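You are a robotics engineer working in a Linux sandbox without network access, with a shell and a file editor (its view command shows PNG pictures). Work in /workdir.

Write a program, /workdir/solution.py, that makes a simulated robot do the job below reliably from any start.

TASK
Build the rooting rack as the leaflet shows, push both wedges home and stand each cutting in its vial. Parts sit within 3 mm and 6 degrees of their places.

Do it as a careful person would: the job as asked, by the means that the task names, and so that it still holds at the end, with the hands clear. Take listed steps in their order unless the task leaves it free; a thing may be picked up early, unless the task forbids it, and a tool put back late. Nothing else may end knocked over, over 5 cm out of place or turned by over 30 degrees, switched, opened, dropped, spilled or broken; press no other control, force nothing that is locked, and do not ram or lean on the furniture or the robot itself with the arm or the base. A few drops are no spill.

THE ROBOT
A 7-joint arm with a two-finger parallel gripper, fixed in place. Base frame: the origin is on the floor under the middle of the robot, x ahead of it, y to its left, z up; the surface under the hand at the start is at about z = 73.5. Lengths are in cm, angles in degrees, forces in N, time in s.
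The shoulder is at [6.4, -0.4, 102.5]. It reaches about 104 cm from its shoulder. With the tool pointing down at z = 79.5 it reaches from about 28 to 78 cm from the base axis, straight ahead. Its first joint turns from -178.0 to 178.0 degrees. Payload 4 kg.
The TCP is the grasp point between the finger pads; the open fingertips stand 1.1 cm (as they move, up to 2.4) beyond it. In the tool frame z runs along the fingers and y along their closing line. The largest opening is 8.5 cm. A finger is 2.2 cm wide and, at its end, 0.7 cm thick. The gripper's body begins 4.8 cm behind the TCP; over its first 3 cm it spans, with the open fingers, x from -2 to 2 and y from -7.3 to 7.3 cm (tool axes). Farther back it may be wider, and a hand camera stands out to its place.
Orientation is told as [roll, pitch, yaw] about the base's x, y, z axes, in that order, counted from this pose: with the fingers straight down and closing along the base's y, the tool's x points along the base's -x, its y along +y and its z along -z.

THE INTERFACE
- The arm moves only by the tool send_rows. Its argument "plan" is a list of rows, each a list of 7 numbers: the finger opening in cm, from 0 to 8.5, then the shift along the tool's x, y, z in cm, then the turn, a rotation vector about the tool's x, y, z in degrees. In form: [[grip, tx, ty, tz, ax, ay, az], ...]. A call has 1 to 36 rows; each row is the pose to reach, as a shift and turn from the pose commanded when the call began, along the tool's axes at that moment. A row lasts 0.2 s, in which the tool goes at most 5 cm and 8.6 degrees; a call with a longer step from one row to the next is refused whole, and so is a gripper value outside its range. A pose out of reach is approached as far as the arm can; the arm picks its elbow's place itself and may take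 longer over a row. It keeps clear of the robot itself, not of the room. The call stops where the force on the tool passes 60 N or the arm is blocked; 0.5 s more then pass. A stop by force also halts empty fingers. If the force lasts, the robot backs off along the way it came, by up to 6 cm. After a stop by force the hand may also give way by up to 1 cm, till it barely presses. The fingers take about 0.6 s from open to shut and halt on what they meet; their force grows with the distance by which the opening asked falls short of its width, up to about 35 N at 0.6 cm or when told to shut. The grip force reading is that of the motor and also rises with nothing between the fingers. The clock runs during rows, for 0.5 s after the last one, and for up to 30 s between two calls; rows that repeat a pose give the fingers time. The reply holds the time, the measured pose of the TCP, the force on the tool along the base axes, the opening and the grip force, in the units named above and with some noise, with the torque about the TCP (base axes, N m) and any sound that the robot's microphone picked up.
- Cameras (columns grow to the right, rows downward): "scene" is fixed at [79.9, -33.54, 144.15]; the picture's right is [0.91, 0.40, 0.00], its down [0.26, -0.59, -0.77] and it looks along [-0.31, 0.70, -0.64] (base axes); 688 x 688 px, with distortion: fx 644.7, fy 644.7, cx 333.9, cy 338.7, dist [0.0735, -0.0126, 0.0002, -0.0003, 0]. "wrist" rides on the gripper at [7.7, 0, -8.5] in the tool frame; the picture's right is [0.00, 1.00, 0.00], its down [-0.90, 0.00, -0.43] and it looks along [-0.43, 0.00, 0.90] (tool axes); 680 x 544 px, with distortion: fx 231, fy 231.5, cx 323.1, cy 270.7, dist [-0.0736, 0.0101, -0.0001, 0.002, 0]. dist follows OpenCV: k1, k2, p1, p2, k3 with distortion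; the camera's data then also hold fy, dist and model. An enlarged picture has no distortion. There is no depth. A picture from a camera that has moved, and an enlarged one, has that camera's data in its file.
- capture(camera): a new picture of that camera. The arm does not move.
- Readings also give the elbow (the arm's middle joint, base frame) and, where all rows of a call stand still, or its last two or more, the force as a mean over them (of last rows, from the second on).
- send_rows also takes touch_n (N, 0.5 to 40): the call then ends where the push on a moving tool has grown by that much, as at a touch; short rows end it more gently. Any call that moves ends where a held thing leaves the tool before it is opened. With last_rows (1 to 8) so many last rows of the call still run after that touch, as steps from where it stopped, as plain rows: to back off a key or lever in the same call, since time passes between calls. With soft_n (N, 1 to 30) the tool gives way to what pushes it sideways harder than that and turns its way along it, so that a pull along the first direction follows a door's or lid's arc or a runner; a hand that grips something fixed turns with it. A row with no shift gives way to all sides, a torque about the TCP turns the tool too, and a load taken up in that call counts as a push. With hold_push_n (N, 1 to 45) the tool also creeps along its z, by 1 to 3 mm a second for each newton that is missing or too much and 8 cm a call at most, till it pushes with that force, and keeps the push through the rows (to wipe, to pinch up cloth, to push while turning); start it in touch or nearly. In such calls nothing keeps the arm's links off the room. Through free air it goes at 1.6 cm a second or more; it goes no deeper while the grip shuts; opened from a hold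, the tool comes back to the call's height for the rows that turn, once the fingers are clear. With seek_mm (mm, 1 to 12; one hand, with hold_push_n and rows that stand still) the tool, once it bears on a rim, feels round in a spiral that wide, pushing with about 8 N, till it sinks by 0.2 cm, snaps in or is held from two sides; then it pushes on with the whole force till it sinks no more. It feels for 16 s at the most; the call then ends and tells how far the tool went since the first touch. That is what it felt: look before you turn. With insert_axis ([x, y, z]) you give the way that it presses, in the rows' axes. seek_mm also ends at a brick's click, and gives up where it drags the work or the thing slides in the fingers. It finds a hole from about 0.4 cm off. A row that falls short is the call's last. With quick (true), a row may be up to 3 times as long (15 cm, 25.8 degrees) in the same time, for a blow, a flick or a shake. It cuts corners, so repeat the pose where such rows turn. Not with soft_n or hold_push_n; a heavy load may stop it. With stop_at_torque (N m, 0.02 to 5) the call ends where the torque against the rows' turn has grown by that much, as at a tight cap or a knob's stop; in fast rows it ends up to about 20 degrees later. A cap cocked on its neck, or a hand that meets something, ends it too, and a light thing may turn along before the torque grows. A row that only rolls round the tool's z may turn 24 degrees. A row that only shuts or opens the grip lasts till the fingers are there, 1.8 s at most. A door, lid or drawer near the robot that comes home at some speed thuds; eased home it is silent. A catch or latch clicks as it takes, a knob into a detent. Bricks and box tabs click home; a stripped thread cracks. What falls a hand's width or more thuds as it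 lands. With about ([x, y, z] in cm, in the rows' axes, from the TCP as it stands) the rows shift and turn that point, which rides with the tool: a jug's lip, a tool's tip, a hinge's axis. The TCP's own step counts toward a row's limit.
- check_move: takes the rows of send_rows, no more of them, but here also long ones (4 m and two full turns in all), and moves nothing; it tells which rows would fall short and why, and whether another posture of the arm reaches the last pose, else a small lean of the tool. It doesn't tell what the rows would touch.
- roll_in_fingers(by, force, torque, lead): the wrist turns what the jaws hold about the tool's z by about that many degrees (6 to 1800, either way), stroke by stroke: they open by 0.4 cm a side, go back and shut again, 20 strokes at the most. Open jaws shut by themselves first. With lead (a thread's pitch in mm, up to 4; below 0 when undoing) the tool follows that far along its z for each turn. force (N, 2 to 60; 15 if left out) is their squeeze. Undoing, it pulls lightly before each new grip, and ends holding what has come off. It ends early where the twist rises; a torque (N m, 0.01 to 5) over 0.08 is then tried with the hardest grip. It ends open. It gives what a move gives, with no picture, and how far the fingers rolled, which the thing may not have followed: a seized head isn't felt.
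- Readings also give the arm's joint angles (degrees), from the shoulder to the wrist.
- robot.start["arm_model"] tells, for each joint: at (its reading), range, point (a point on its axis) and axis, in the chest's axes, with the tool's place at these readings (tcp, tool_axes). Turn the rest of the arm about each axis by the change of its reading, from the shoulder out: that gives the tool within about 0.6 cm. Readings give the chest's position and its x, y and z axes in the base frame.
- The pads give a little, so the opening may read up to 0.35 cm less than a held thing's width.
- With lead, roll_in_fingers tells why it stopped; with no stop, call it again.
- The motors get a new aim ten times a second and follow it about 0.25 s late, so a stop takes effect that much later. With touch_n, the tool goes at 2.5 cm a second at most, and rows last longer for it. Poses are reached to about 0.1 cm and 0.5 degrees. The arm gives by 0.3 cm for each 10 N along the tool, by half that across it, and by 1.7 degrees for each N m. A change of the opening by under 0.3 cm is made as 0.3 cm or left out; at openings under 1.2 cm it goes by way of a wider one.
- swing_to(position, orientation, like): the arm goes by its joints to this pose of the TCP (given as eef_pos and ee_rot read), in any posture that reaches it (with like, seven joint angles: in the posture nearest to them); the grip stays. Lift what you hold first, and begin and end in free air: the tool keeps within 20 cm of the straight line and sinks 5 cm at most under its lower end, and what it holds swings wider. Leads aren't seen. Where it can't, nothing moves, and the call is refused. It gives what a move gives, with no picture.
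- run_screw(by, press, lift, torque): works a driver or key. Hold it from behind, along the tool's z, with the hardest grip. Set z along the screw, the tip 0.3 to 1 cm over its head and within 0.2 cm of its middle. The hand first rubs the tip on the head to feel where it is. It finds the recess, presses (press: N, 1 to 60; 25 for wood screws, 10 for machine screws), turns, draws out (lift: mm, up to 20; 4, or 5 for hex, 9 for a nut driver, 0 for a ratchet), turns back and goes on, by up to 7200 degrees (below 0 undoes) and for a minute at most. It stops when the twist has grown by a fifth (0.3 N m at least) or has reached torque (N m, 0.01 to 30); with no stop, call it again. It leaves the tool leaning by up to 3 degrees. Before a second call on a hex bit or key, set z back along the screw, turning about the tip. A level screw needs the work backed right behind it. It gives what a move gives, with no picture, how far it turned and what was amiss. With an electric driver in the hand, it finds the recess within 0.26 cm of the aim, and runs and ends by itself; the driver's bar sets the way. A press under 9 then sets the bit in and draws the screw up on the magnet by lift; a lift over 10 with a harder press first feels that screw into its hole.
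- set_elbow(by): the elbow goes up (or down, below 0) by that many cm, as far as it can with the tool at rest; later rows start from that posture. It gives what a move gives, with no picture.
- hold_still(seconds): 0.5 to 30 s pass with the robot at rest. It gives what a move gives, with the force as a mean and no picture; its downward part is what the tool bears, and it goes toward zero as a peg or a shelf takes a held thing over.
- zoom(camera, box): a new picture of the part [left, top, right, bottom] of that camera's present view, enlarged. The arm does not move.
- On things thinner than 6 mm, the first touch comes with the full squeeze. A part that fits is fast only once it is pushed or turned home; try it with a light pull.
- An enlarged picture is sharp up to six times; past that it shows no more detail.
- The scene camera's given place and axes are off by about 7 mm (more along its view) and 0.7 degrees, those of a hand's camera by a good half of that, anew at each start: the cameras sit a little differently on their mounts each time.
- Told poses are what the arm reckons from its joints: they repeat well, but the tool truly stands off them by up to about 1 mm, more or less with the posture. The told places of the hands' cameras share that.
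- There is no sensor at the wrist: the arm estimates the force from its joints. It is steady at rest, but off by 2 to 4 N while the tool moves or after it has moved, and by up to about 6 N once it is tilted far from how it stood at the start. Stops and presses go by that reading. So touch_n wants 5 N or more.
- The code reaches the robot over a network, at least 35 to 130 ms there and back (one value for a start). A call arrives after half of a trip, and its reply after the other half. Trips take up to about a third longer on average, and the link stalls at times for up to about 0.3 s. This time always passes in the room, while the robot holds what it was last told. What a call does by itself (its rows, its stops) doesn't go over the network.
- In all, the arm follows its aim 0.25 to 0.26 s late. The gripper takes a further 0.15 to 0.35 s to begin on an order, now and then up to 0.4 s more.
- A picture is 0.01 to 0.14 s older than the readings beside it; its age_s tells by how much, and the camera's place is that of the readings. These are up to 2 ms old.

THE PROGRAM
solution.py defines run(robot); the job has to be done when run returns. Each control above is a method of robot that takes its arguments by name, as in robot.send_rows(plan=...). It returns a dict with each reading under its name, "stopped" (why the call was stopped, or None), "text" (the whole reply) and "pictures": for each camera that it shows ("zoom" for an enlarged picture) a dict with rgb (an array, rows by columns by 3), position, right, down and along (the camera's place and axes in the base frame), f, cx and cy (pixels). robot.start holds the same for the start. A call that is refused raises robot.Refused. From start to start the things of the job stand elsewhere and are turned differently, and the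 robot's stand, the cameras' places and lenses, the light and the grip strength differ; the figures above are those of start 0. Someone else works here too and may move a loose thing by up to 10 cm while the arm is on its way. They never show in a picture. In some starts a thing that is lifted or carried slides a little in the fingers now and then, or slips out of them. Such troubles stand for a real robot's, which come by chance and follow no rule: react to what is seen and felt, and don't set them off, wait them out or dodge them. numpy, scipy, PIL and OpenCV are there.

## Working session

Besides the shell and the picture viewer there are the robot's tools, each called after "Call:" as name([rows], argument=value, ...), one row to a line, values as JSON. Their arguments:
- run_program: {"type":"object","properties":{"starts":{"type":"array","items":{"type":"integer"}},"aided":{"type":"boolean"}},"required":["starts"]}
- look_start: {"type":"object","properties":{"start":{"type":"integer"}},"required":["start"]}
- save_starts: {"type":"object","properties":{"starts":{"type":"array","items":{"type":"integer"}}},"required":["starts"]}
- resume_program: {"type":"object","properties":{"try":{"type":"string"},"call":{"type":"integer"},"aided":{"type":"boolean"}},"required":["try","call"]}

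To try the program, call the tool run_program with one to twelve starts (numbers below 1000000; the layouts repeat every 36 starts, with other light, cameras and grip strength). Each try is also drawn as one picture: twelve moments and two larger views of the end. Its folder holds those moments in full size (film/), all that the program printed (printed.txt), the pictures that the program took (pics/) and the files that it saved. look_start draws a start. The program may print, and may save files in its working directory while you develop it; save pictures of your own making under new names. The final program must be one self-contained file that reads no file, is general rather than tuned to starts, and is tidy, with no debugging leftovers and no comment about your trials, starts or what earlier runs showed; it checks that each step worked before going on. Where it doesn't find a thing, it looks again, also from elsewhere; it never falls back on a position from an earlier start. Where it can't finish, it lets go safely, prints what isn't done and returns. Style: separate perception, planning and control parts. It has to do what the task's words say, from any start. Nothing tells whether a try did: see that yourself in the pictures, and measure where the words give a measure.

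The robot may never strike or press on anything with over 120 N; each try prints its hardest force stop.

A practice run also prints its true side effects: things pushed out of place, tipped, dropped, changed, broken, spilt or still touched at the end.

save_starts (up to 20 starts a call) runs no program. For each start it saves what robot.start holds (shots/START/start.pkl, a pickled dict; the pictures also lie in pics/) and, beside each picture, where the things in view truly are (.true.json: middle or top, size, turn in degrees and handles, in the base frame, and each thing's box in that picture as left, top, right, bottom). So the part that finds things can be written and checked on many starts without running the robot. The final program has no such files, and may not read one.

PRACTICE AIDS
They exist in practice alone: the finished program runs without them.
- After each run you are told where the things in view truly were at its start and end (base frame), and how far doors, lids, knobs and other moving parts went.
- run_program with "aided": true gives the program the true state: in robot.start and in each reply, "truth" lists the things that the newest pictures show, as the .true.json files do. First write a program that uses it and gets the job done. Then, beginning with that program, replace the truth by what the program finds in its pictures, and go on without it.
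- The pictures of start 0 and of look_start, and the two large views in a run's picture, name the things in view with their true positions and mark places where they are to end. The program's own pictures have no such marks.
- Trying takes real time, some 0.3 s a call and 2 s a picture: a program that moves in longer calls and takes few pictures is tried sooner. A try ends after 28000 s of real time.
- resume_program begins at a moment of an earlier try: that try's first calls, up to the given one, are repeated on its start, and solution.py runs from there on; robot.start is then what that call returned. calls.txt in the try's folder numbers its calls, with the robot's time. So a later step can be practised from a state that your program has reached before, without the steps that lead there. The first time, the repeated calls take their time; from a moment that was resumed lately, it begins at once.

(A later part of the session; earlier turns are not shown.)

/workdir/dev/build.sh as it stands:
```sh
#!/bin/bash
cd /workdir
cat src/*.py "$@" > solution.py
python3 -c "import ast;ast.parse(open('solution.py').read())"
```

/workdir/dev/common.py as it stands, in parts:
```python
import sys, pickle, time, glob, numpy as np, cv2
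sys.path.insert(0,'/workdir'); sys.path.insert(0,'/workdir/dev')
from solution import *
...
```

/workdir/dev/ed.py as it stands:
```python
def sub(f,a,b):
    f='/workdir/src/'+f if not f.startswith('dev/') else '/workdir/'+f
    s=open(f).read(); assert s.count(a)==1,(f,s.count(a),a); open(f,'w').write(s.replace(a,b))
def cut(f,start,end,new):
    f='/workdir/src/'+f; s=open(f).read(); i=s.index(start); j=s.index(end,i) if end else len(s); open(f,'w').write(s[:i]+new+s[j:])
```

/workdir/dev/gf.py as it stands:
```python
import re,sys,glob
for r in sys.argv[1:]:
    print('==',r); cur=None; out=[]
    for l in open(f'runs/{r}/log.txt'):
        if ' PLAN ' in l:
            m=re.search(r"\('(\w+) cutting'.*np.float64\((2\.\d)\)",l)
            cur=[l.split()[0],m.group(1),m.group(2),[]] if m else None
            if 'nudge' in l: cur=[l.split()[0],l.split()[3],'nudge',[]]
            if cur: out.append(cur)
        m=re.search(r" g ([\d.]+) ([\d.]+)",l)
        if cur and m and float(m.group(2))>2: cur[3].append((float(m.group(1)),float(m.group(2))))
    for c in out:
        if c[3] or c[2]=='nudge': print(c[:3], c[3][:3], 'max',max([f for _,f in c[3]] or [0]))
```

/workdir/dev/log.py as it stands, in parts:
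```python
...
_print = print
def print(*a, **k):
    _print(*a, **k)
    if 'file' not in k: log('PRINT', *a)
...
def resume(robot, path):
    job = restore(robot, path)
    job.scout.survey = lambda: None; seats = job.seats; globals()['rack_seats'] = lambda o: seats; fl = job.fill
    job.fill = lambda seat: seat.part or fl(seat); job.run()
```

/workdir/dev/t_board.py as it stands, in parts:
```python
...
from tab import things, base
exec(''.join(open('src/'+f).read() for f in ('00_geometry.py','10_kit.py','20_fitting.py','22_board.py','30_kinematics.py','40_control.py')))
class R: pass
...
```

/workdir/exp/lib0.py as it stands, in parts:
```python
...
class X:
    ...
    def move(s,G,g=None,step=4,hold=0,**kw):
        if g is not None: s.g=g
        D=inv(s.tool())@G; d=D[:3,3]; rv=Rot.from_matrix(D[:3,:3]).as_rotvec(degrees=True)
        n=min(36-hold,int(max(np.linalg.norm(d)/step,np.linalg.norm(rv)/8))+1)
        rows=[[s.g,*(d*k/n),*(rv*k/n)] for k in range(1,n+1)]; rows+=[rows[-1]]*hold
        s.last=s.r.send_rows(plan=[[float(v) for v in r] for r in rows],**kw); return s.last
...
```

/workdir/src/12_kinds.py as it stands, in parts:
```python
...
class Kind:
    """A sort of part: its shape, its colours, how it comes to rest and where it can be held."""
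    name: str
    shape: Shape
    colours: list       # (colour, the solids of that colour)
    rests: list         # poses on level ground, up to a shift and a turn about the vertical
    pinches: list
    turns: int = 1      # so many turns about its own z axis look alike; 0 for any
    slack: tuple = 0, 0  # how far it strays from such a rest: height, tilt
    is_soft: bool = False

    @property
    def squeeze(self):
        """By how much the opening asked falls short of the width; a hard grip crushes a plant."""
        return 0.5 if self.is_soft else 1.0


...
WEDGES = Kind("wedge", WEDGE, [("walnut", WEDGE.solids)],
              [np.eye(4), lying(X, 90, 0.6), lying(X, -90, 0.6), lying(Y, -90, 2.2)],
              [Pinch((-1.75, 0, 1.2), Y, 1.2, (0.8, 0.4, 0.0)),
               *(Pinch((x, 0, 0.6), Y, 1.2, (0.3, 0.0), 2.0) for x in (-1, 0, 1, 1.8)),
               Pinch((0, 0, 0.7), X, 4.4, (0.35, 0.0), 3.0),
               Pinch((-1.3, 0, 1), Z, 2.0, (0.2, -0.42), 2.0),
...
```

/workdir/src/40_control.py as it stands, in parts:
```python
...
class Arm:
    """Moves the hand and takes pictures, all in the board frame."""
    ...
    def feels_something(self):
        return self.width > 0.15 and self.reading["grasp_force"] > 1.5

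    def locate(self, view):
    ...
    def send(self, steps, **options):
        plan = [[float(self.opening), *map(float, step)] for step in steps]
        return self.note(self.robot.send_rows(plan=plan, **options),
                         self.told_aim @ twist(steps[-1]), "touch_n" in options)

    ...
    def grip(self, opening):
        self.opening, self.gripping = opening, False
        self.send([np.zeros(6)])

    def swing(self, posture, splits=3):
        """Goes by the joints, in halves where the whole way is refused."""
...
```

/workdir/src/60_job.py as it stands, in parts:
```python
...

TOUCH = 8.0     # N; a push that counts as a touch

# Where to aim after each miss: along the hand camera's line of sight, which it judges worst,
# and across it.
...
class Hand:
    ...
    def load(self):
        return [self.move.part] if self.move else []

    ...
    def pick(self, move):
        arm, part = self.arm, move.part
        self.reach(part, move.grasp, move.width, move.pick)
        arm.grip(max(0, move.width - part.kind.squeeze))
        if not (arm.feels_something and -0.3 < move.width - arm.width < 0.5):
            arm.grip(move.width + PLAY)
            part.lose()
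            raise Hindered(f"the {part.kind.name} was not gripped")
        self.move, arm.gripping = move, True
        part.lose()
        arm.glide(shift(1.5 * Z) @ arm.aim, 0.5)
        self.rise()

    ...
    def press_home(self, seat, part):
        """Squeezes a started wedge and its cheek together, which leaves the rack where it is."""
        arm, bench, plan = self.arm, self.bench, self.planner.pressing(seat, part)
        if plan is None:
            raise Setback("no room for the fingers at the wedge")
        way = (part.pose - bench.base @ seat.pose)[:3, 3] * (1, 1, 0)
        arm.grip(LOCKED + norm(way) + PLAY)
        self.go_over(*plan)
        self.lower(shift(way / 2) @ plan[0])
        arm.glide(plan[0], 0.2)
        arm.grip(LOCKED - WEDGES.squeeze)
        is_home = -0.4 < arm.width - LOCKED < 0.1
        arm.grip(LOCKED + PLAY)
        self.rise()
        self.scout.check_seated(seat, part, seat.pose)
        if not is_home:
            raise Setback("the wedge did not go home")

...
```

Call:
resume_program(try="031_start0", call=867)

```text
start 0: the program ran to its end; ended at 1365 s after 81 calls; force stops 0; side effects: rack cutting0 broken; rack cutting1 broken; picture: runs/040_start0/film.png
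truly, at the start (base frame, cm): side cheek middle [37.9, 60.6, 79.6], turned -45.0 degrees; locking wedge middle [26.0, 53.2, 75.4], turned -36.0 degrees; side cheek middle [69.8, 28.7, 79.6], turned -45.0 degrees; locking wedge middle [34.3, 49.9, 75.4], turned -43.0 degrees; top rail middle [40.4, 31.2, 76.1], turned -45.0 degrees; rooting vial middle [28.7, 66.8, 79.9], turned -136.0 degrees; tradescantia cutting middle [75.2, 24.7, 75.8], turned -2.0 degrees; rooting vial middle [36.1, 83.1, 74.9], turned 136.0 degrees; pothos cutting middle [45.0, 38.3, 75.8], turned 13.0 degrees; rooting vial middle [21.6, 69.7, 79.9], turned -154.0 degrees; coleus cutting middle [64.0, 1.5, 75.8], turned 114.0 degrees; rooting vial middle [18.3, 51.0, 79.9], turned -27.0 degrees; philodendron cutting middle [73.7, 8.9, 75.8], turned -62.0 degrees; slate sign middle [30.9, 69.0, 76.8], turned -45.0 degrees; work board middle [47.7, 38.5, 76.6], turned -45.0 degrees; rooting rack base middle [52.8, 43.6, 75.4], turned -45.0 degrees
truly, at the end (base frame, cm): side cheek middle [43.1, 53.4, 80.2], turned -45.0 degrees; locking wedge middle [42.9, 53.5, 84.4], turned -45.0 degrees; side cheek middle [62.6, 33.8, 80.2], turned -45.0 degrees; locking wedge middle [62.7, 33.7, 84.4], turned 135.0 degrees; top rail middle [52.8, 43.6, 82.9], turned -45.0 degrees; rooting vial middle [55.1, 41.3, 80.7], turned 179.0 degrees; tradescantia cutting middle [46.1, 50.3, 87.8], turned 93.0 degrees; rooting vial middle [59.6, 36.8, 80.7], turned 28.0 degrees; pothos cutting middle [44.9, 38.3, 75.8], turned 14.0 degrees; rooting vial middle [50.6, 45.9, 80.7], turned 158.0 degrees; coleus cutting middle [64.0, 1.5, 75.8], turned 114.0 degrees; rooting vial middle [46.0, 50.4, 80.7],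 turned -71.0 degrees; philodendron cutting middle [73.7, 8.9, 75.8], turned -62.0 degrees; slate sign middle [50.3, 41.1, 77.2], turned -45.0 degrees; work board middle [47.7, 38.5, 76.6], turned -45.0 degrees; rooting rack base middle [52.8, 43.6, 75.4], turned -45.0 degrees
[1.2s 3.0/0.2] 2.79 [1.2s 2.76/0.9] [0.8s 2.76/1.0] 2.55 [1.1s 2.56/3.2] [0.8s 2.56/3.0] [1.7s 2.56/3.2]
[1.2s 3.04/0.1] 2.83 [1.2s 2.76/1.0] [0.8s 2.76/1.0] 2.55 [1.1s 2.56/3.5] [0.8s 2.56/2.9] [1.7s 2.56/2.9]
[1.2s 3.04/0.1] 2.83 [1.2s 2.8/1.3] [0.8s 2.8/1.3] 2.59 [1.1s 2.6/2.6] [0.8s 2.6/2.6] [1.7s 2.6/2.8]
[1.0s 2.96/0.0] 2.75 [1.2s 2.72/2.1] [0.8s 2.72/1.3] 2.51 [1.3s 2.52/4.2] [0.8s 2.52/3.9] [1.7s 2.56/4.0]
[1.1s 3.0/0.1] 2.79 [1.3s 2.76/1.1] [0.7s 2.76/0.9] 2.55 [0.9s 2.56/3.6] [0.8s 2.56/3.0] [1.7s 2.56/3.4]
[1.1s 3.04/0.0] 2.83 [1.3s 2.8/1.2] [0.7s 2.8/1.3] 2.59 [1.0s 2.6/3.2] [0.7s 2.6/2.8] 2.39 [1.9s 2.4/0.2!] [0.7s 2.4/0.9] [1.8s 2.4/0.7]
[1.3s 3.0/0.0] 2.79 [1.2s 2.72/0.0] [0.7s 2.72/0.2] 2.51 [1.3s 2.44/0.8] [0.7s 2.44/1.1] 2.23 [1.0s 2.24/3.9] [0.7s 2.24/3.0] [1.8s 2.24/3.6]
[1.1s 3.0/0.0] 2.79 [1.3s 2.72/0.1] [0.7s 2.72/0.1] 2.51 [1.3s 2.44/0.4] [0.7s 2.44/1.2] 2.23 [1.2s 2.24/3.6] [0.7s 2.24/2.4] [1.7s 2.24/3.1]
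[1.1s 3.04/0.0] 2.83 [1.3s 2.72/0.1] [0.7s 2.72/0.0] 2.51 [1.3s 2.44/0.8] [0.7s 2.44/1.2] 2.23 [1.2s 2.24/3.6] [0.7s 2.24/2.9] [1.7s 2.24/2.9]
[1.1s 3.04/0.0] 2.83 [1.3s 2.72/0.1] [0.7s 2.72/0.1] 2.51 [1.2s 2.44/0.5] [0.8s 2.44/0.7] 2.23 [1.1s 2.24/2.6] [0.8s 2.24/2.0] [1.7s 2.24/2.4]
calls 0 real 159 t 1275.1
```

```bash
cd /workdir && python3 - <<'EOF'
import sys; sys.path.insert(0,'/workdir/dev')
from ed import *
sub('40_control.py','''        return self.width > 0.15 and self.reading["grasp_force"] > 1.5
''','''        return self.width > 0.15 and self.reading["grasp_force"] > 0.35
''')
sub('40_control.py','''        self.send([np.zeros(6)])

''','''        self.send([np.zeros(6)] * 2)

    def grip_gently(self, width):
        """Shuts on a soft thing in least steps; jaws that are held short of their aim bite hard."""
        self.grip(width - 0.1)
        for _ in range(3):
            if self.reading["grasp_force"] < 1.4:
                self.grip(self.width - 0.19)

''')
sub('60_job.py','''        arm.grip(max(0, move.width - part.kind.squeeze))
        if not (arm.feels_something and -0.3 < move.width - arm.width < 0.5):
''','''        if part.kind.is_soft:
            arm.grip_gently(move.width)
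        else:
            arm.grip(max(0, move.width - SQUEEZE))
        if not (arm.feels_something and -0.3 < move.width - arm.width < 0.5 + 0.4 * part.kind.is_soft):
''')
sub('60_job.py','LOCKED - WEDGES.squeeze','LOCKED - SQUEEZE')
sub('60_job.py','''TOUCH = 8.0     # N; a push that counts as a touch
''','''TOUCH = 8.0     # N; a push that counts as a touch
SQUEEZE = 1.0   # by so much the opening asked falls short of the width of a hard part
''')
sub('12_kinds.py','''    is_soft: bool = False

    @property
    def squeeze(self):
        """By how much the opening asked falls short of the width; a hard grip crushes a plant."""
        return 0.5 if self.is_soft else 1.0
''','''    is_soft: bool = False
''')
EOF
grep -n "squeeze" src/*.py; cat > exp/r.py <<'EOF'

def main(robot):
    resume(robot, '/workdir/runs/031_start0/state858.pkl')
EOF
dev/build.sh dev/log.py exp/r.py; grep -n "slate" runs/031_start4/log.txt | head -40 | cut -c1-200
```

```text
32:#29  share review slate 0.27
123:#93 STEP slate real 245
124:#93 PLAN slate ('slate', array([-33.5,   2.5,   0.4]), '>', array([ 0. , -3.5,  0.8]), True, np.float64(0.5), 0, 0, np.float64(0.2))
130:#98  share bears_out slate 0.1
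135:#98 PRINT slate: something close by is not where it was
137:#99 STEP slate real 251
148:#118  share review slate 0.32
162:#118 PLAN slate ('slate', array([-33.94,   2.54,   0.4 ]), '>', array([ 0. , -3.5,  0.8]), True, np.float64(0.5), 0, 0, np.float64(0.2))
167:#122  share bears_out slate 0.1
168:#122 PRINT slate: the slate is not where it was
170:#123 STEP slate real 294
192:#142  found slate None 0.0
194:#142  share near slate 0.33
195:#142 PLAN slate ('slate', array([-33.41,   2.54,   0.51]), '>', array([ 0. , -3.5,  0.8]), True, np.float64(0.5), 2, 0, np.float64(0.6))
221:#165 PRINT slate: the slate has slid in the fingers
223:#166 STEP slate real 362
225:#170 PRINT slate: the slate has slid in the fingers
227:#171 STEP slate real 368
255:#194 SEATED slate [0.17 0.27]
257:#195 STEP slate real 401
```

Call:
resume_program(try="031_start0", call=867)

```text
start 0: the program ran to its end; ended at 1874 s after 347 calls; force stops 0; side effects: rack cutting2 on the floor; rack cutting0 broken; rack cutting2 broken; picture: runs/041_start0/film.png
truly, at the start (base frame, cm): side cheek middle [37.9, 60.6, 79.6], turned -45.0 degrees; locking wedge middle [26.0, 53.2, 75.4], turned -36.0 degrees; side cheek middle [69.8, 28.7, 79.6], turned -45.0 degrees; locking wedge middle [34.3, 49.9, 75.4], turned -43.0 degrees; top rail middle [40.4, 31.2, 76.1], turned -45.0 degrees; rooting vial middle [28.7, 66.8, 79.9], turned -136.0 degrees; tradescantia cutting middle [75.2, 24.7, 75.8], turned -2.0 degrees; rooting vial middle [36.1, 83.1, 74.9], turned 136.0 degrees; pothos cutting middle [45.0, 38.3, 75.8], turned 13.0 degrees; rooting vial middle [21.6, 69.7, 79.9], turned -154.0 degrees; coleus cutting middle [64.0, 1.5, 75.8], turned 114.0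 degrees; rooting vial middle [18.3, 51.0, 79.9], turned -27.0 degrees; philodendron cutting middle [73.7, 8.9, 75.8], turned -62.0 degrees; slate sign middle [30.9, 69.0, 76.8], turned -45.0 degrees; work board middle [47.7, 38.5, 76.6], turned -45.0 degrees; rooting rack base middle [52.8, 43.6, 75.4], turned -45.0 degrees
truly, at the end (base frame, cm): side cheek middle [43.1, 53.4, 80.2], turned -45.0 degrees; side cheek middle [62.6, 33.8, 80.2], turned -45.0 degrees; locking wedge middle [62.7, 33.7, 84.4], turned 135.0 degrees; top rail middle [52.8, 43.6, 82.9], turned -45.0 degrees; rooting vial middle [55.1, 41.3, 80.7], turned 179.0 degrees; tradescantia cutting middle [46.1, 50.3, 87.8], turned 93.0 degrees; rooting vial middle [59.6, 36.8, 80.7], turned 28.0 degrees; pothos cutting middle [50.6, 45.9, 87.7], turned 150.0 degrees; rooting vial middle [50.6, 45.9, 80.7], turned 158.0 degrees; coleus cutting middle [22.2, -17.0, 1.4], turned -73.0 degrees; rooting vial middle [46.0, 50.4, 80.7], turned -71.0 degrees; philodendron cutting middle [73.7, 8.9, 75.8], turned -62.0 degrees; slate sign middle [50.3, 41.1, 77.2], turned -45.0 degrees; work board middle [47.7, 38.5, 76.6], turned -45.0 degrees; rooting rack base middle [52.8, 43.6, 75.4], turned -45.0 degrees; leaflet middle [69.8, 58.6, 86.8], turned -42.0 degrees
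red cutting: the arm was stopped in row 2: the held thing left the tool; the commanded pose is now the measured one
red cutting: the red cutting is not where it was
red cutting: no red cutting is to be had
red cutting: no red cutting is to be had
red cutting: no red cutting is to be had
red cutting: no red cutting is to be had
red cutting: no red cutting is to be had
red cutting: no red cutting is to be had
red cutting: no red cutting is to be had
red cutting: no red cutting is to be had
red cutting: no red cutting is to be had
red cutting: no red cutting is to be had
red cutting: no red cutting is to be had
red cutting: no red cutting is to be had
red cutting: no red cutting is to be had
red cutting: no red cutting is to be had
Giving up: the red cutting could not be fitted.
Not done: red cutting, yellow cutting
calls 1205 real 572 t 1873.6
```

```bash
cd /workdir && dev/lg 041_start0 858 960 | cut -c1-200 | grep -v "fit confirm\|found\|swing" | head -90
```

```text
#858 PLAN green cutting ('green cutting', ([-3.01, -8.42, 1.6 ]), '>', ([-3.2, 0. , 11.8]), True, (2.9), 38, 60, (4.8))
#859 send_ n2 t1277 [-1.03 -9.76 3.01] F [-1.1 -2.6 0.9] g 4.12 0.1 
#860 send_ n5 t1278 [-0.82 -9.82 15.01] F [-0.6 -2.3 1.1] g 4.12 0.1 
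#863 send_ n5 {'touch_n': 8.0} t1283 [-0.96 -9.81 5.43] F [-1.6 -0.4 1. ] g 4.12 0.1 
#866 send_ n2 {'touch_n': 8.0} t1285 [-1. -9.7 3.04] F [-1.7 -1.4 2. ] g 4.12 0.0 
#867 send_ n2 t1286 [-1.01 -9.71 3.01] F [-2.1 -1.8 1.7] g 2.84 1.0 
#868 send_ n2 t1287 [-1. -9.71 3.03] F [-2.1 -1.7 2.1] g 2.64 2.4 
#869 send_ n3 t1288 [-0.94 -9.74 4.48] F [-1.8 -2.3 0.7] g 2.64 2.7 
#870 send_ n4 t1290 [-0.96 -9.73 15.67] F [-0.5 -1.1 1.4] g 2.64 2.4 
#876 held CUTTING [873, 874, 876] [-0.05 0.05 -0.05 -0. 0.01 0. ] s0.71 at [-3.22 -0.09 17.49]
#877 send_ n1 {'touch_n': 8.0} t1300 [-2.76 -1.62 19.96] F [-2.3 -0.7 3.1] g 2.64 2.5 
#881 held CUTTING [878, 879, 881] [-0.03 -0.05 -0.03 0. 0.06 -0. ] s0.62 at [-3.17 -0.09 17.65]
#882 send_ n2 t1302 [-2.74 -1.5 19.2 ] F [-1.3 -0.6 4.3] g 2.64 2.0 
#883 send_ n27 {'touch_n': 6} t1308 [-2.79 -1.46 14.12] F [-0.9 -1.5 6.1] g 2.64 2.6 
#887 held CUTTING [884, 885, 887] [0.06 0.01 0.04 0. 0.03 0. ] s0.64 at [-3.21 0.13 11.85]
#888 send_ n2 t1310 [-2.81 -1.51 14.05] F [-0.8 -0.9 2.6] g 4.12 0.1 
#889 send_ n4 t1311 [-2.11 -4.04 15.55] F [-0.1 -1.1 2.6] g 4.12 0.0 
#893 fit check_seated CUTTING [890, 891, 893] [-0.03 -0.06 0.04 0.08 -0.05 0. ] s0.66 at [-3.19 0.07 11.84]
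#893 fit check_seated CUTTING [890, 891, 893] [-0.03 -0.08 0.05 0.03 -0.12 0. ] s0.72 at [-3.19 0.08 11.85]
#893 SEATED green cutting [0.08 0.09]
#894 send_ n1 t1312 [-2.12 -4.01 15.53] F [ 0. -1.1 2.7] g 4.12 0.1 
#894 PLAN red cutting ('red cutting', ([ 37.14, -23.29, 1.62]), '>', ([ 3.2, 0. , 11.8]), True, (2.9), 21, 80, (11.3))
#895 send_ n2 t1314 [-2.12 -4. 15.54] F [ 0. -1. 2.7] g 4.12 0.1 
#896 send_ n4 t1316 [-2.18 -4.09 22.62] F [-1.6 -1.7 2.6] g 4.12 0.2 
#898 send_ n18 t1324 [ 37.73 -21.56 14.97] F [-0.4 -0.1 -2.6] g 4.12 0.0 
#901 send_ n5 {'touch_n': 8.0} t1329 [ 37.77 -21.56 5.55] F [-1.3 -0. -0.6] g 4.12 0.0 
#904 send_ n2 {'touch_n': 8.0} t1331 [ 37.72 -21.59 2.97] F [ 0.1 -1.1 0.3] g 4.12 0.0 
#905 send_ n2 t1332 [ 37.73 -21.58 3.04] F [ 0.4 -1.3 0.2] g 2.84 0.4 
#906 send_ n2 t1334 [ 37.71 -21.59 2.98] F [-0.8 -0.9 -0.4] g 2.64 0.1 stopped in row 2: the held thing left the tool; the commanded pose is 
#906 PRINT red cutting: the arm was stopped in row 2: the held thing left the tool; the commanded pose is now the measured one
#907 send_ n5 t1335 [ 37.66 -21.63 15.08] F [ 0.8 -0.2 -0.2] g 2.68 1.1 
#907 PLAN red cutting ('red cutting', ([ 37.11, -23.29, 1.65]), '>', ([ 3.2, 0. , 11.8]), True, (2.9), 18, 80, (11.4))
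#908 send_ n2 t1337 [ 37.66 -21.63 15.11] F [ 0.6 -0.3 -0.2] g 4.08 0.0 heard: thud, thud, thud
#912 PRINT red cutting: the red cutting is not where it was
#913 send_ n1 t1350 [ 37.78 -21.49 14.99] F [ 0.1 -1. -0.9] g 4.08 0.1 
#914 send_ n2 t1351 [ 37.77 -21.48 14.99] F [ 0.1 -1.1 -1. ] g 8.52 0.0 
#919 send_ n17 t1369 [-40.86 -7.54 22.75] F [-0.1 -0.8 -0.6] g 8.52 0.1 
#929 send_ n16 t1388 [ 5.79 -8.99 24.07] F [ 1.3 -1.6 0.4] g 8.52 0.0 
#931 send_ n1 t1389 [ 5.8 -8.98 26.11] F [-1.1 -0.9 0.3] g 8.52 0.0 
#933 fit near CUTTING [916, 918, 920, 922] [ 0.2 0.14 -0.2 6.63 4.02 0. ] s0.17 at [ 36.86 -23.38 1.81]
#933 PLAN red cutting None
#933 PRINT red cutting: no red cutting is to be had
#934 send_ n1 t1396 [-24.23 -6.98 23.01] F [-1.9 0.1 -0.8] g 8.52 0.1 
#935 send_ n2 t1397 [-24.23 -6.98 23.01] F [-2. 0.1 -0.8] g 8.52 0.1 
#936 send_ n5 t1399 [-21.76 -12.08 24. ] F [-0.9 0.4 0.4] g 8.52 0.0 
#940 send_ n16 t1405 [ 38.2 -12.03 22.02] F [-1.8 -0.6 -0.6] g 8.52 0.0 
#950 send_ n14 t1424 [ -7.81 -14.04 24.99] F [-2. -1.4 -0.7] g 8.52 0.1 
#953 fit near CUTTING [937, 939, 941, 943] [ 0.12 -0.4 -0.62 -2.03 6.21 -0. ] s0.16 at [ 36.76 -23.88 1.35]
#953 PLAN red cutting None
#953 PRINT red cutting: no red cutting is to be had
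#954 send_ n1 t1432 [ 20.19 -13.99 24. ] F [-2.2 -1.6 -0.9] g 8.52 0.2 
#955 send_ n2 t1433 [ 20.19 -13.99 24. ] F [-2.2 -1.6 -0.9] g 8.52 0.1 
#956 send_ n4 t1434 [21.86 -8.64 22. ] F [-0.6 -0.4 0.5] g 8.52 0.1 
#959 send_ n1 t1437 [-6.1 -8.73 23.06] F [-0.5 -2.2 0.1] g 8.52 0.2 
```

```bash
cd /workdir && cat > exp/h.py <<'EOF'

def main(robot):
    R = robot._r; last = [R.start['t'], 0]
    def rows(gs, say=True, **k):
        r = R.send_rows(plan=[[g, 0, 0, 0, 0, 0, 0] if np.isscalar(g) else [g[0], 0, 0, g[1], 0, 0, 0] for g in gs], **k)
        s = f"[{r['t'] - last[0]:.1f} {r['grip_width']}/{r['grasp_force']}{'!' if r['stopped'] else ''}]"; last[:] = r['t'], r['grip_width']; return s
    class J: pass
    _S['job'] = J(); _S['job'].arm = Arm(R)
    for r in (0.14, 0.1):
        for k in range(12):
            rows([3.6]); out = [rows([3.0])]
            for step in range(2 if k < 9 else 3):
                w = last[1]; out += [rows([(w - 0.2, -0.1)] + [w - r] * 4)]
            _print(r, *out)
    rows([4.1])
EOF
dev/build.sh dev/log.py exp/h.py
```

```text
(no output)
```

Call:
resume_program(try="031_start0", call=867)

```text
start 0: the program ran to its end; ended at 1429 s after 103 calls; force stops 0; side effects: rack cutting0 broken; rack cutting1 broken; picture: runs/042_start0/film.png
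truly, at the start (base frame, cm): side cheek middle [37.9, 60.6, 79.6], turned -45.0 degrees; locking wedge middle [26.0, 53.2, 75.4], turned -36.0 degrees; side cheek middle [69.8, 28.7, 79.6], turned -45.0 degrees; locking wedge middle [34.3, 49.9, 75.4], turned -43.0 degrees; top rail middle [40.4, 31.2, 76.1], turned -45.0 degrees; rooting vial middle [28.7, 66.8, 79.9], turned -136.0 degrees; tradescantia cutting middle [75.2, 24.7, 75.8], turned -2.0 degrees; rooting vial middle [36.1, 83.1, 74.9], turned 136.0 degrees; pothos cutting middle [45.0, 38.3, 75.8], turned 13.0 degrees; rooting vial middle [21.6, 69.7, 79.9], turned -154.0 degrees; coleus cutting middle [64.0, 1.5, 75.8], turned 114.0 degrees; rooting vial middle [18.3, 51.0, 79.9], turned -27.0 degrees; philodendron cutting middle [73.7, 8.9, 75.8], turned -62.0 degrees; slate sign middle [30.9, 69.0, 76.8], turned -45.0 degrees; work board middle [47.7, 38.5, 76.6], turned -45.0 degrees; rooting rack base middle [52.8, 43.6, 75.4], turned -45.0 degrees
truly, at the end (base frame, cm): side cheek middle [43.1, 53.4, 80.2], turned -45.0 degrees; locking wedge middle [42.9, 53.5, 84.4], turned -45.0 degrees; side cheek middle [62.6, 33.8, 80.2], turned -45.0 degrees; locking wedge middle [62.7, 33.7, 84.4], turned 135.0 degrees; top rail middle [52.8, 43.6, 82.9], turned -45.0 degrees; rooting vial middle [55.1, 41.3, 80.7], turned 179.0 degrees; tradescantia cutting middle [46.1, 50.3, 87.8], turned 93.0 degrees; rooting vial middle [59.6, 36.8, 80.7], turned 28.0 degrees; pothos cutting middle [45.0, 38.2, 75.8], turned 15.0 degrees; rooting vial middle [50.6, 45.9, 80.7], turned 158.0 degrees; coleus cutting middle [64.0, 1.5, 75.8], turned 114.0 degrees; rooting vial middle [46.0, 50.4, 80.7],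 turned -71.0 degrees; philodendron cutting middle [73.7, 8.9, 75.8], turned -62.0 degrees; slate sign middle [50.3, 41.1, 77.2], turned -45.0 degrees; work board middle [47.7, 38.5, 76.6], turned -45.0 degrees; rooting rack base middle [52.8, 43.6, 75.4], turned -45.0 degrees
0.14 [1.0 3.0/0.1] [1.5 2.76/0.9] [2.3 2.56/18.4]
0.14 [1.1 3.04/0.2] [1.6 2.76/0.1] [1.5 2.52/1.3]
0.14 [1.3 3.0/0.1] [1.6 2.68/0.1] [2.0 2.6/0.2]
0.14 [0.9 3.0/0.0] [1.5 3.0/0.1] [1.6 3.0/0.0]
0.14 [1.2 3.0/0.0] [1.5 3.0/0.1] [1.6 3.0/0.1]
0.14 [1.2 3.0/0.0] [1.8 3.0/0.0] [1.5 3.0/0.0]
0.14 [1.1 2.96/0.1] [1.5 2.68/0.1] [1.6 2.44/1.8]
0.14 [1.0 3.04/0.1] [1.5 2.72/0.0] [1.6 2.48/1.0]
0.14 [1.1 2.96/0.1] [1.6 2.68/0.2] [1.5 2.68/0.0]
0.14 [1.1 2.96/0.2] [1.5 2.68/0.1] [1.6 2.68/0.0] [1.5 2.68/0.0]
0.14 [1.1 2.96/0.0] [1.6 2.68/0.0] [1.5 2.68/0.0] [1.5 2.68/0.0]
0.14 [0.9 2.96/0.0] [1.6 2.68/0.1] [1.5 2.68/0.1] [1.6 2.68/0.2]
0.1 [1.0 2.96/0.1] [2.0 2.96/0.0] [2.3 2.96/0.0]
0.1 [1.1 2.96/0.0] [2.1 2.96/0.1] [2.0 2.96/0.0]
0.1 [1.1 2.96/0.1] [2.1 2.96/0.1] [2.0 2.96/0.1]
0.1 [1.2 2.96/0.2] [2.0 2.96/0.1] [2.1 2.96/0.0]
0.1 [1.2 2.96/0.0] [2.0 2.96/0.0] [2.0 2.96/0.0]
0.1 [1.1 2.96/0.0] [2.1 2.96/0.0] [2.0 2.96/0.0]
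0.1 [1.1 2.96/0.1] [2.1 2.96/0.1] [2.2 2.96/0.0]
0.1 [1.3 2.96/0.0] [2.1 2.96/0.0] [2.0 2.96/0.0]
0.1 [1.1 2.96/0.0] [2.3 2.96/0.0] [2.2 2.96/0.1]
0.1 [1.1 2.96/0.1] [2.1 2.96/0.1] [2.4 2.96/0.0] [2.1 2.96/0.1]
0.1 [1.0 2.96/0.1] [2.0 2.96/0.0] [2.1 2.96/0.1] [2.3 2.96/0.1]
0.1 [0.9 2.96/0.1] [2.1 2.96/0.0] [2.0 2.96/0.0] [2.1 2.96/0.1]
calls 0 real 101 t 1275.1
```

```bash
cd /workdir && cat > exp/h.py <<'EOF'

def main(robot):
    R = robot._r; last = [R.start['t'], 0]
    def rows(gs, say=True, **k):
        r = R.send_rows(plan=[[g, 0, 0, 0, 0, 0, 0] if np.isscalar(g) else [g[0], 0, 0, g[1], 0, 0, 0] for g in gs], **k)
        s = f"{r['t'] - last[0]:.1f}:{r['grip_width']}/{r['grasp_force']}{'!' if r['stopped'] else ''}"; last[:] = r['t'], r['grip_width']; return s
    class J: pass
    _S['job'] = J(); _S['job'].arm = Arm(R)
    for pre in (3.0, 2.95, 2.9):
        out = []
        for k in range(24):
            rows([3.6]); rows([pre]); w = last[1]
            out += [f"[{w} {rows([w - 0.2] * 2)}]"]
        _print(pre, *out)
    rows([4.1])
EOF
dev/build.sh dev/log.py exp/h.py
```

```text
(no output)
```

Call:
resume_program(try="031_start0", call=867)

```text
start 0: the program ran to its end; ended at 1519 s after 217 calls; force stops 0; side effects: rack cutting0 broken; picture: runs/043_start0/film.png
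truly, at the start (base frame, cm): side cheek middle [37.9, 60.6, 79.6], turned -45.0 degrees; locking wedge middle [26.0, 53.2, 75.4], turned -36.0 degrees; side cheek middle [69.8, 28.7, 79.6], turned -45.0 degrees; locking wedge middle [34.3, 49.9, 75.4], turned -43.0 degrees; top rail middle [40.4, 31.2, 76.1], turned -45.0 degrees; rooting vial middle [28.7, 66.8, 79.9], turned -136.0 degrees; tradescantia cutting middle [75.2, 24.7, 75.8], turned -2.0 degrees; rooting vial middle [36.1, 83.1, 74.9], turned 136.0 degrees; pothos cutting middle [45.0, 38.3, 75.8], turned 13.0 degrees; rooting vial middle [21.6, 69.7, 79.9], turned -154.0 degrees; coleus cutting middle [64.0, 1.5, 75.8], turned 114.0 degrees; rooting vial middle [18.3, 51.0, 79.9], turned -27.0 degrees; philodendron cutting middle [73.7, 8.9, 75.8], turned -62.0 degrees; slate sign middle [30.9, 69.0, 76.8], turned -45.0 degrees; work board middle [47.7, 38.5, 76.6], turned -45.0 degrees; rooting rack base middle [52.8, 43.6, 75.4], turned -45.0 degrees
truly, at the end (base frame, cm): side cheek middle [43.1, 53.4, 80.2], turned -45.0 degrees; locking wedge middle [42.9, 53.5, 84.4], turned -45.0 degrees; side cheek middle [62.6, 33.8, 80.2], turned -45.0 degrees; locking wedge middle [62.7, 33.7, 84.4], turned 135.0 degrees; top rail middle [52.8, 43.6, 82.9], turned -45.0 degrees; rooting vial middle [55.1, 41.3, 80.7], turned 179.0 degrees; tradescantia cutting middle [46.1, 50.3, 87.8], turned 93.0 degrees; rooting vial middle [59.6, 36.8, 80.7], turned 28.0 degrees; pothos cutting middle [45.0, 38.2, 75.8], turned 13.0 degrees; rooting vial middle [50.6, 45.9, 80.7], turned 158.0 degrees; coleus cutting middle [64.0, 1.5, 75.8], turned 114.0 degrees; rooting vial middle [46.0, 50.4, 80.7],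 turned -71.0 degrees; philodendron cutting middle [73.7, 8.9, 75.8], turned -62.0 degrees; slate sign middle [50.3, 41.1, 77.2], turned -45.0 degrees; work board middle [47.7, 38.5, 76.6], turned -45.0 degrees; rooting rack base middle [52.8, 43.6, 75.4], turned -45.0 degrees
3.0 [3.0 1.4:2.76/1.2] [3.04 1.4:2.8/1.3] [2.96 0.9:2.72/2.0] [3.04 1.0:2.76/0.8] [2.96 1.5:2.72/1.4] [3.0 1.4:2.76/1.1] [3.04 0.9:2.8/1.3] [2.96 1.6:2.72/1.3] [3.0 1.4:2.76/0.9] [3.04 1.5:2.8/1.5] [2.96 1.0:2.72/1.7] [3.04 1.4:2.76/0.7] [2.96 1.5:2.72/1.0] [3.0 0.9:2.76/1.4] [3.04 1.4:2.76/1.2] [2.96 1.5:2.72/0.9] [3.0 1.5:2.76/1.2] [3.04 0.9:2.76/0.8] [2.96 1.5:2.72/1.2] [3.0 1.5:2.76/1.5] [3.04 1.4:2.8/1.2] [2.96 1.4:2.72/1.5] [3.0 1.0:2.76/1.6] [2.96 1.0:2.72/1.8]
2.95 [2.92 1.4:2.68/2.1] [2.96 1.0:2.72/2.0] [2.92 0.9:2.68/1.9] [2.96 1.4:2.72/1.0] [2.92 1.0:2.68/2.5] [3.0 1.0:3.0/0.0] [3.0 1.0:3.0/0.1] [3.0 0.9:3.0/0.0] [3.0 0.9:3.0/0.1] [2.96 1.5:2.72/1.0] [2.92 1.5:2.68/1.3] [2.96 1.4:2.72/1.4] [2.92 0.9:2.68/2.3] [2.96 1.0:2.72/1.8] [2.92 0.9:2.68/2.8] [2.96 0.9:2.76/1.5] [2.92 1.5:2.68/1.2] [2.96 0.9:2.72/2.1] [2.92 1.5:2.68/1.5] [2.96 1.5:2.72/1.9] [2.92 1.4:2.68/2.0] [2.96 1.4:2.72/1.3] [3.0 1.4:2.76/0.7] [2.92 1.0:2.72/1.6]
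2.9 [2.88 1.1:2.68/2.3] [2.96 1.4:2.72/1.4] [2.88 1.5:2.68/1.9] [2.96 1.4:2.72/1.0] [2.88 1.5:2.68/2.8] [2.96 1.0:2.72/2.2] [2.92 0.9:2.68/2.2] [2.88 1.3:2.64/2.2] [2.96 0.9:2.96/0.1] [2.96 1.0:2.96/0.1] [2.96 0.9:2.96/0.1] [2.96 0.9:2.96/0.0] [2.96 0.9:2.96/0.1] [2.96 0.9:2.96/0.1] [2.96 0.9:2.96/0.0] [2.96 1.0:2.96/0.0] [2.96 0.9:2.96/0.1] [2.96 0.9:2.96/0.0] [2.96 1.0:2.96/0.0] [2.96 1.0:2.96/0.1] [2.96 0.9:2.96/0.1] [2.96 0.9:2.96/0.0] [2.96 1.0:2.96/0.0] [2.96 0.9:2.96/0.1]
calls 0 real 298 t 1275.1
```

```bash
cd /workdir && sed -i 's/(2\\.\\d)\\)/(2\\.\\d+)\\)/' dev/gf.py && python3 dev/gf.py $(ls runs | grep 031_) | grep "==\|2.45" | cut -c1-120; dev/lg 031_start4 93 200 | cut -c1-180 | grep -v "swing\|found"
```

```text
== 031_start0
== 031_start2
== 031_start3
== 031_start4
== 031_start42
['#509', 'purple', '2.45'] [(2.17, 7.1), (2.09, 4.1), (2.09, 3.4)] max 7.1
['#641', 'red', '2.45'] [(2.2, 10.1), (2.05, 5.2), (2.05, 3.8)] max 10.1
['#699', 'yellow', '2.45'] [(2.2, 8.1), (2.09, 4.7), (2.05, 4.0)] max 8.1
== 031_start5
== 031_start7
['#604', 'yellow', '2.45'] [(2.24, 7.5), (2.13, 4.3), (2.07, 3.7)] max 7.5
== 031_start9
['#933', 'red', '2.45'] [(2.21, 8.6), (2.03, 3.2), (2.08, 4.4)] max 8.6
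#93 send_ n1 t137 [13.83 0.02 14.96] F [-0.2 0.1 -1.6] g 2.44 0.1 
#93 PLAN slate ('slate', ([-33.5, 2.5, 0.4]), '>', ([ 0. , -3.5, 0.8]), True, (0.5), 0, 0, (0.2))
#94 send_ n1 t138 [13.84 0.03 14.83] F [ 0.1 0.1 -0.4] g 1.71 0.0 
#96 send_ n1 t143 [-33.5 2.51 14.93] F [1.1 0.8 2.3] g 1.71 0.0 
#98 fit confirm SLATE [97, 98] [-0.44 0.04 0. 0. 0. -0.1 ] s0.59 at [-33.94 2.54 0.4 ]
#98 fit confirm SLATE [97, 98] [-0.44 0.04 0. 0. 0. -0.07] s0.61 at [-33.94 2.54 0.4 ]
#98 PRINT slate: something close by is not where it was
#99 send_ n1 t144 [-33.5 2.51 14.96] F [1.1 0.8 2.2] g 1.71 0.0 
#100 send_ n1 t145 [-33.5 2.51 14.96] F [1.1 0.8 2.1] g 8.53 0.1 
#115 send_ n15 t176 [ 5.79 -9.02 24. ] F [-0.6 -0.3 -0.7] g 8.53 0.0 
#118 fit near VIAL [102, 104, 106, 108] [ 0.18 -0.1 -0.11 -0.87 -1.28 0. ] s0.50 at [-40.88 5.31 -0.11]
#118 PLAN slate ('slate', ([-33.94, 2.54, 0.4 ]), '>', ([ 0. , -3.5, 0.8]), True, (0.5), 0, 0, (0.2))
#119 send_ n1 t187 [-24.16 -6.95 23.01] F [ 1. 0.5 -1.3] g 1.77 0.1 
#122 fit confirm SLATE [121, 122] [-0.07 -0.02 0. 0. 0. 0.09] s0.59 at [-34.01 2.52 0.4 ]
#122 fit confirm SLATE [121, 122] [-0.07 -0.02 0. 0. 0. 0.08] s0.62 at [-34.01 2.52 0.4 ]
#122 PRINT slate: the slate is not where it was
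#123 send_ n1 t197 [-33.94 2.58 14.91] F [ 0.3 -0.7 0.8] g 1.77 0.2 
#124 send_ n1 t198 [-33.95 2.59 14.92] F [ 0.3 -0.6 0.8] g 8.53 0.1 
#139 send_ n16 t231 [ 8.16 -13.98 25.01] F [ 1.6 -0.4 0.2] g 8.53 0.1 
#142 fit near SLATE [126, 128, 130, 132] [ 0.53 -0. 0.11 2.07 -0.22 -0.44] s0.64 at [-33.41 2.54 0.51]
#142 PLAN slate ('slate', ([-33.41, 2.54, 0.51]), '>', ([ 0. , -3.5, 0.8]), True, (0.5), 2, 0, (0.6))
#143 send_ n1 t241 [-21.82 -12.01 24. ] F [2.4 1.2 0.8] g 1.68 0.0 
#145 send_ n1 t250 [-33.42 2.37 14.98] F [ 0.4 -0.3 0.3] g 1.68 0.1 
#147 fit confirm SLATE [146, 147] [-0.44 0.09 0. -0. -0. 0.55] s0.63 at [-33.85 2.63 0.51]
#147 fit confirm SLATE [146, 147] [-0.52 0.09 0. -0. 0. 0.54] s0.59 at [-33.93 2.63 0.51]
#148 send_ n4 {'touch_n': 8.0} t254 [-33.91 2.44 7.28] F [-0.1 0.9 2.5] g 1.68 0.1 
#150 fit confirm SLATE [149, 150] [-0.44 -0.01 0. 0. -0. 0.24] s0.54 at [-34.3 2.62 0.51]
#150 fit confirm SLATE [149, 150] [-0.44 -0.01 0. 0. 0. 0.25] s0.56 at [-34.3 2.62 0.51]
#151 send_ n2 {'touch_n': 8.0} t256 [-34.34 2.5 4.77] F [0.7 0.6 1.9] g 1.68 0.0 
#152 send_ n1 t257 [-34.38 2.46 4.82] F [ 0.3 -0.7 0.6] g 0.49 31.9 
#153 send_ n3 t258 [-34.32 2.5 6.38] F [-0.5 0. -1.9] g 0.49 32.2 
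#154 send_ n4 t260 [-34.3 2.41 16.83] F [ 0.1 0.8 -0.7] g 0.49 31.9 
#156 send_ n1 t263 [-0.04 -3.52 16.84] F [0.4 0.7 1.2] g 0.49 32.2 
#160 held SLATE [157, 158, 160] [ 0.01 -0.01 -0. -0.01 -0.01 -0. ] s0.38 at [-0.04 -3.52 12.51]
#161 send_ n5 {'touch_n': 8.0} t269 [ 0.01 -3.54 7.34] F [0.7 0.3 0.7] g 0.49 32.2 
#165 held SLATE [162, 163, 165] [ 0.03 -0.01 1. 0.02 0.02 0.03] s0.49 at [-0.03 -3.56 2.01]
#165 PRINT slate: the slate has slid in the fingers
#166 send_ n4 t272 [-0.01 -3.53 17.87] F [0.9 0.6 0.1] g 0.49 31.9 
#170 held SLATE [167, 168, 170] [ -0.41 0.04 -0.07 -0. -16.93 0. ] s0.44 at [ 1.54 -3.51 12.78]
#170 PRINT slate: the slate has slid in the fingers
#171 send_ n1 t274 [-0.01 -3.54 18.95] F [-1.2 0.1 -2.2] g 0.49 32.0 
#172 send_ n4 t276 [-0.04 -3.49 19.85] F [ 0.8 -0.4 -0.9] g 0.49 31.9 
#173 send_ n2 t277 [-0.02 -3.52 17.84] F [ 0.3 -1.7 0.5] g 0.49 32.6 
#177 held SLATE [174, 175, 177] [-0. 0.01 -0.01 -0. 0.02 -0.01] s0.47 at [-0.04 -3.49 12.52]
#178 send_ n5 {'touch_n': 8.0} t283 [-0.03 -3.53 8.33] F [0.1 0.2 0.2] g 0.49 32.1 
#182 held SLATE [179, 180, 182] [ 0.01 -0.03 0.01 0. 0.06 0.01] s0.39 at [-0.06 -3.53 3.01]
#183 send_ n2 t285 [-0.02 -3.51 7.65] F [0.5 1. 0.3] g 0.49 32.7 
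#184 send_ n14 {'touch_n': 6} t288 [-0.03 -3.53 6.6 ] F [-0.6 0.2 1.2] g 0.49 32.5 stopped in row 12: the force on the tool changed by as much as was ask
#188 held SLATE [185, 186, 188] [-0.01 0. -0.01 -0. -0.02 -0. ] s0.48 at [-0.06 -3.52 1.28]
#189 send_ n1 t291 [-0.02 -3.52 6.6 ] F [-0.4 0.5 0.5] g 1.68 0.0 
#190 send_ n4 t292 [ 0.92 -3.46 9.51] F [-0.4 -0.1 -0.8] g 1.68 0.0 
#194 fit check_seated SLATE [191, 192, 194] [ 0. -0.01 0. 0.04 0. 0.07] s0.57 at [ 0. -3.51 0.8 ]
#194 fit check_seated SLATE [191, 192, 194] [ 0.07 -0.02 0.15 -0.03 0.15 0.23] s0.65 at [ 0.07 -3.52 0.95]
#194 SEATED slate [0.17 0.27]
#195 send_ n2 t294 [ 0.88 -3.48 15.16] F [ 0.2 -0.6 -0.7] g 1.68 0.1 
#195 PLAN top rail ('top rail', ([ 0. , -17.5, 1.2]), '>', ([0., 0., 8.]), True, (5.0), 10, 10, (0.5))
#196 send_ n1 t296 [ 0.88 -3.48 15.13] F [ 0.1 -0.6 -0.5] g 6.23 0.0 
#197 send_ n1 t297 [ 0.8 -3.46 17.14] F [ 0.2 0.1 -2.1] g 6.23 0.1 
#200 fit confirm RAIL [199, 200] [-0.04 -0.01 0. 0. 0. -0.02] s0.95 at [ -0.04 -17.51 1.2 ]
#200 fit confirm RAIL [199, 200] [-0.04 -0.01 0. 0. 0. -0.02] s0.95 at [ -0.04 -17.51 1.2 ]
```

```bash
cd /workdir && dev/build.sh && cat dev/show2.py | head -50; IN=1 SZ=500 COLS=3 dev/py dev/show2.py 031_start4 150:confirm 188:in_hand 194:check_seated
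```

```text
from common import *
# show2 RUN call[:who]... : whole picture with fitted rack and (cyan) part
run=sys.argv[1]; F=load_fits(run); ims=[]; size=int(os.environ.get('SZ',760))
for a in sys.argv[2:]:
    c,_,who=a.partition(':'); c=int(c)
    fs=[f for f in F if c in f['calls'] and who in f['who']]; f=fs[0]; v=f['get']()[f['calls'].index(c)]
    k=size/v.size[0]; im=cv2.resize(bgr(v),None,fx=k,fy=k,interpolation=cv2.INTER_CUBIC)
    po=f['pose'] if os.environ.get('IN') else f['out']
    for pc in visible_pieces(v,f['shape'],po,f['hiders']):
        for q in (v.project(apply(po,pc[::2]))+0.5)*k-0.5: cv2.circle(im,(int(round(q[0])),int(round(q[1]))),1,(0,0,255),-1)
    cv2.putText(im,f"{c} {f['who']} {f['s']:.2f}",(4,14),0,0.5,(255,255,255)); ims.append(cv2.copyMakeBorder(im,0,size-len(im),0,0,0))
n=int(os.environ.get('COLS',2))
while len(ims)%n: ims.append(0*ims[0])
cv2.imwrite('view/a.png',np.vstack([np.hstack(ims[i:i+n]) for i in range(0,len(ims),n)]))
```

```bash
cd /workdir && SZ=480 COLS=3 dev/py dev/show2.py 031_start4 150:confirm 165:in_hand 186:in_hand 188:in_hand 192:check_seated 194:check_seated
```

```text
(no output)
```

View /workdir/view/a.png

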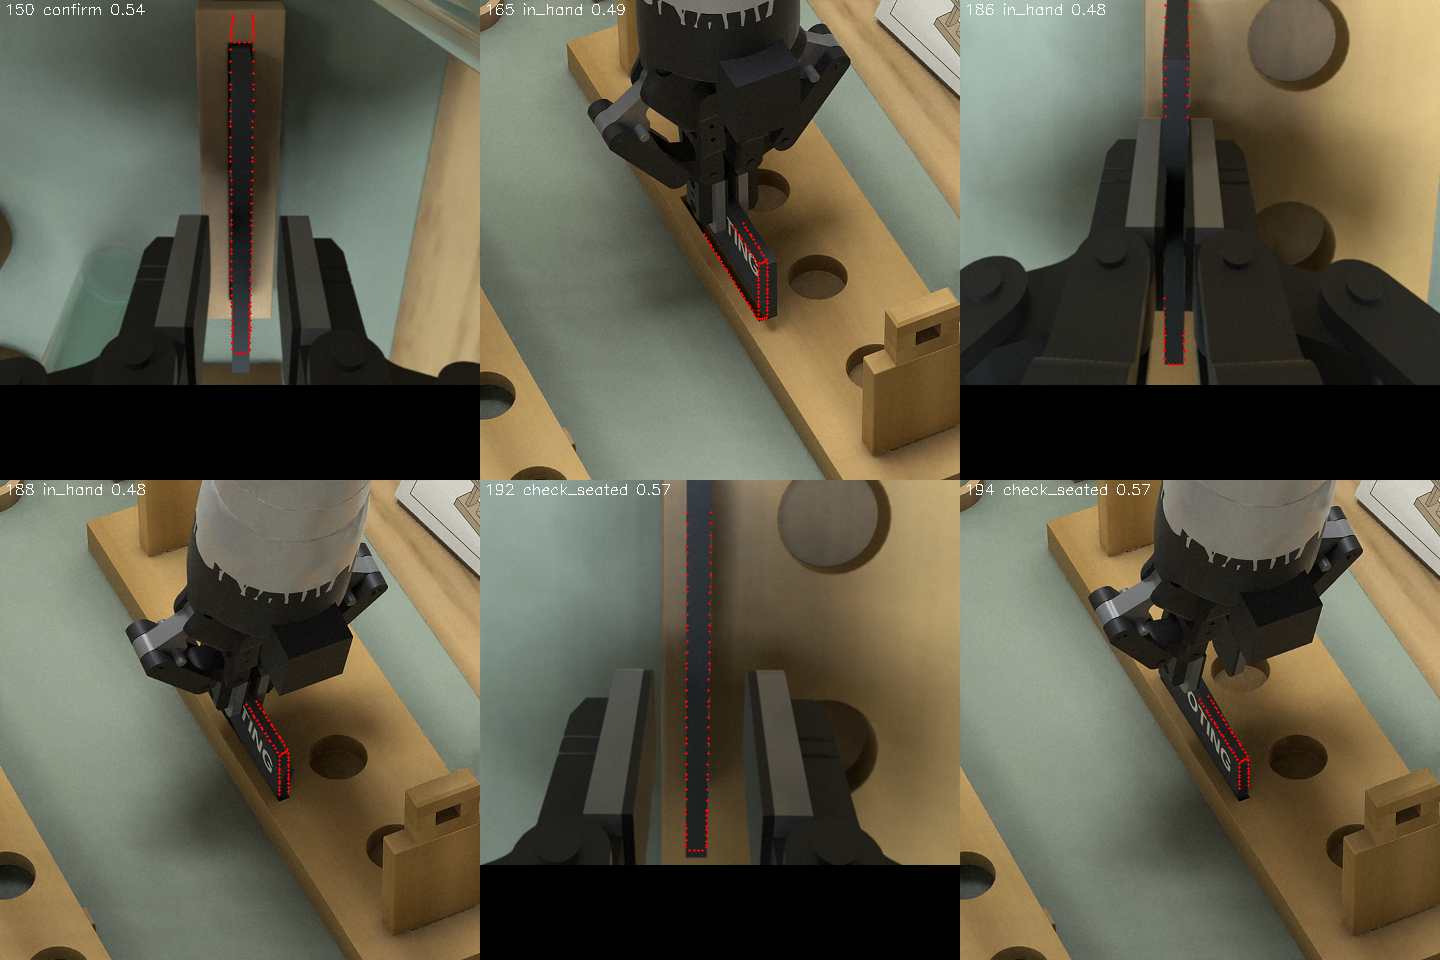

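```bash
cd /workdir && ls runs/031_start4/film | head -20; grep -n "capture\|zoom" runs/031_start4/calls.txt | sed -n '125,135p' | cut -c1-100; python3 - <<'EOF'
import pickle,glob,cv2,numpy as np
pc=pickle.load(open('runs/031_start4/piccalls.pkl','rb'))
fs=sorted(glob.glob('runs/031_start4/pics/*.png'))
print(len(pc),len(fs),fs[:4])
EOF
grep -n "at_rack" runs/031_start4/log.txt | sed -n '40,52p' | cut -c1-120
```

```text
00_0s.png
01_123s.png
02_269s.png
03_390s.png
04_501s.png
05_578s.png
06_641s.png
07_692s.png
08_735s.png
09_815s.png
10_853s.png
11_871s.png
224:224 328.2 s zoom
225:225 328.3 s capture
226:226 328.4 s zoom
227:227 328.5 s zoom
230:230 331.5 s capture
231:231 331.6 s zoom
232:232 331.6 s zoom
233:233 331.7 s capture
234:234 331.8 s zoom
235:235 331.9 s zoom
240:240 339.0 s capture
350 352 ['runs/031_start4/pics/000_scene.png', 'runs/031_start4/pics/000_wrist.png', 'runs/031_start4/pics/001_scene.png', 'runs/031_start4/pics/002_zoom.png']
293:#227  fit at_rack rack [227] [ 0.05 -0.02  0.   -0.    0.   -0.  ] s0.74 at [0.01 0.05 0.01]
299:#235  fit at_rack rack [230] [-0.02  0.09 -0.    0.   -0.    0.  ] s0.67 at [-0.06  0.02  0.06]
300:#235  fit at_rack rack [231] [-0.08  0.09  0.   -0.    0.   -0.  ] s0.62 at [-0.06  0.08  0.07]
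301:#235  fit at_rack rack [232] [-0.02 -0.05  0.   -0.   -0.    0.  ] s0.71 at [ 0.03  0.02 -0.03]
302:#235  fit at_rack rack [234] [ 0.06 -0.05  0.   -0.    0.   -0.  ] s0.78 at [-0.    0.07  0.03]
303:#235  fit at_rack rack [235] [ 0.04 -0.03  0.   -0.    0.   -0.  ] s0.71 at [0.   0.05 0.02]
334:#259  fit at_rack rack [256] [ 0.06  0.05  0.    0.    0.   -0.  ] s0.64 at [0.03 0.06 0.04]
335:#259  fit at_rack rack [257] [0.07 0.03 0.   0.   0.   0.  ] s0.58 at [0.02 0.07 0.03]
336:#259  fit at_rack rack [259] [ 0.07 -0.05 -0.    0.   -0.    0.  ] s0.74 at [0.   0.08 0.03]
342:#265  fit at_rack rack [262] [ 0.07  0.04  0.   -0.   -0.    0.  ] s0.74 at [0.03 0.07 0.03]
343:#265  fit at_rack rack [263] [ 0.07  0.02  0.   -0.   -0.    0.  ] s0.67 at [0.01 0.07 0.01]
344:#265  fit at_rack rack [265] [ 0.09 -0.03 -0.    0.   -0.    0.  ] s0.82 at [0.02 0.09 0.02]
350:#271  fit at_rack rack [268] [ 0.07  0.06 -0.    0.    0.    0.  ] s0.71 at [0.05 0.07 0.04]
```

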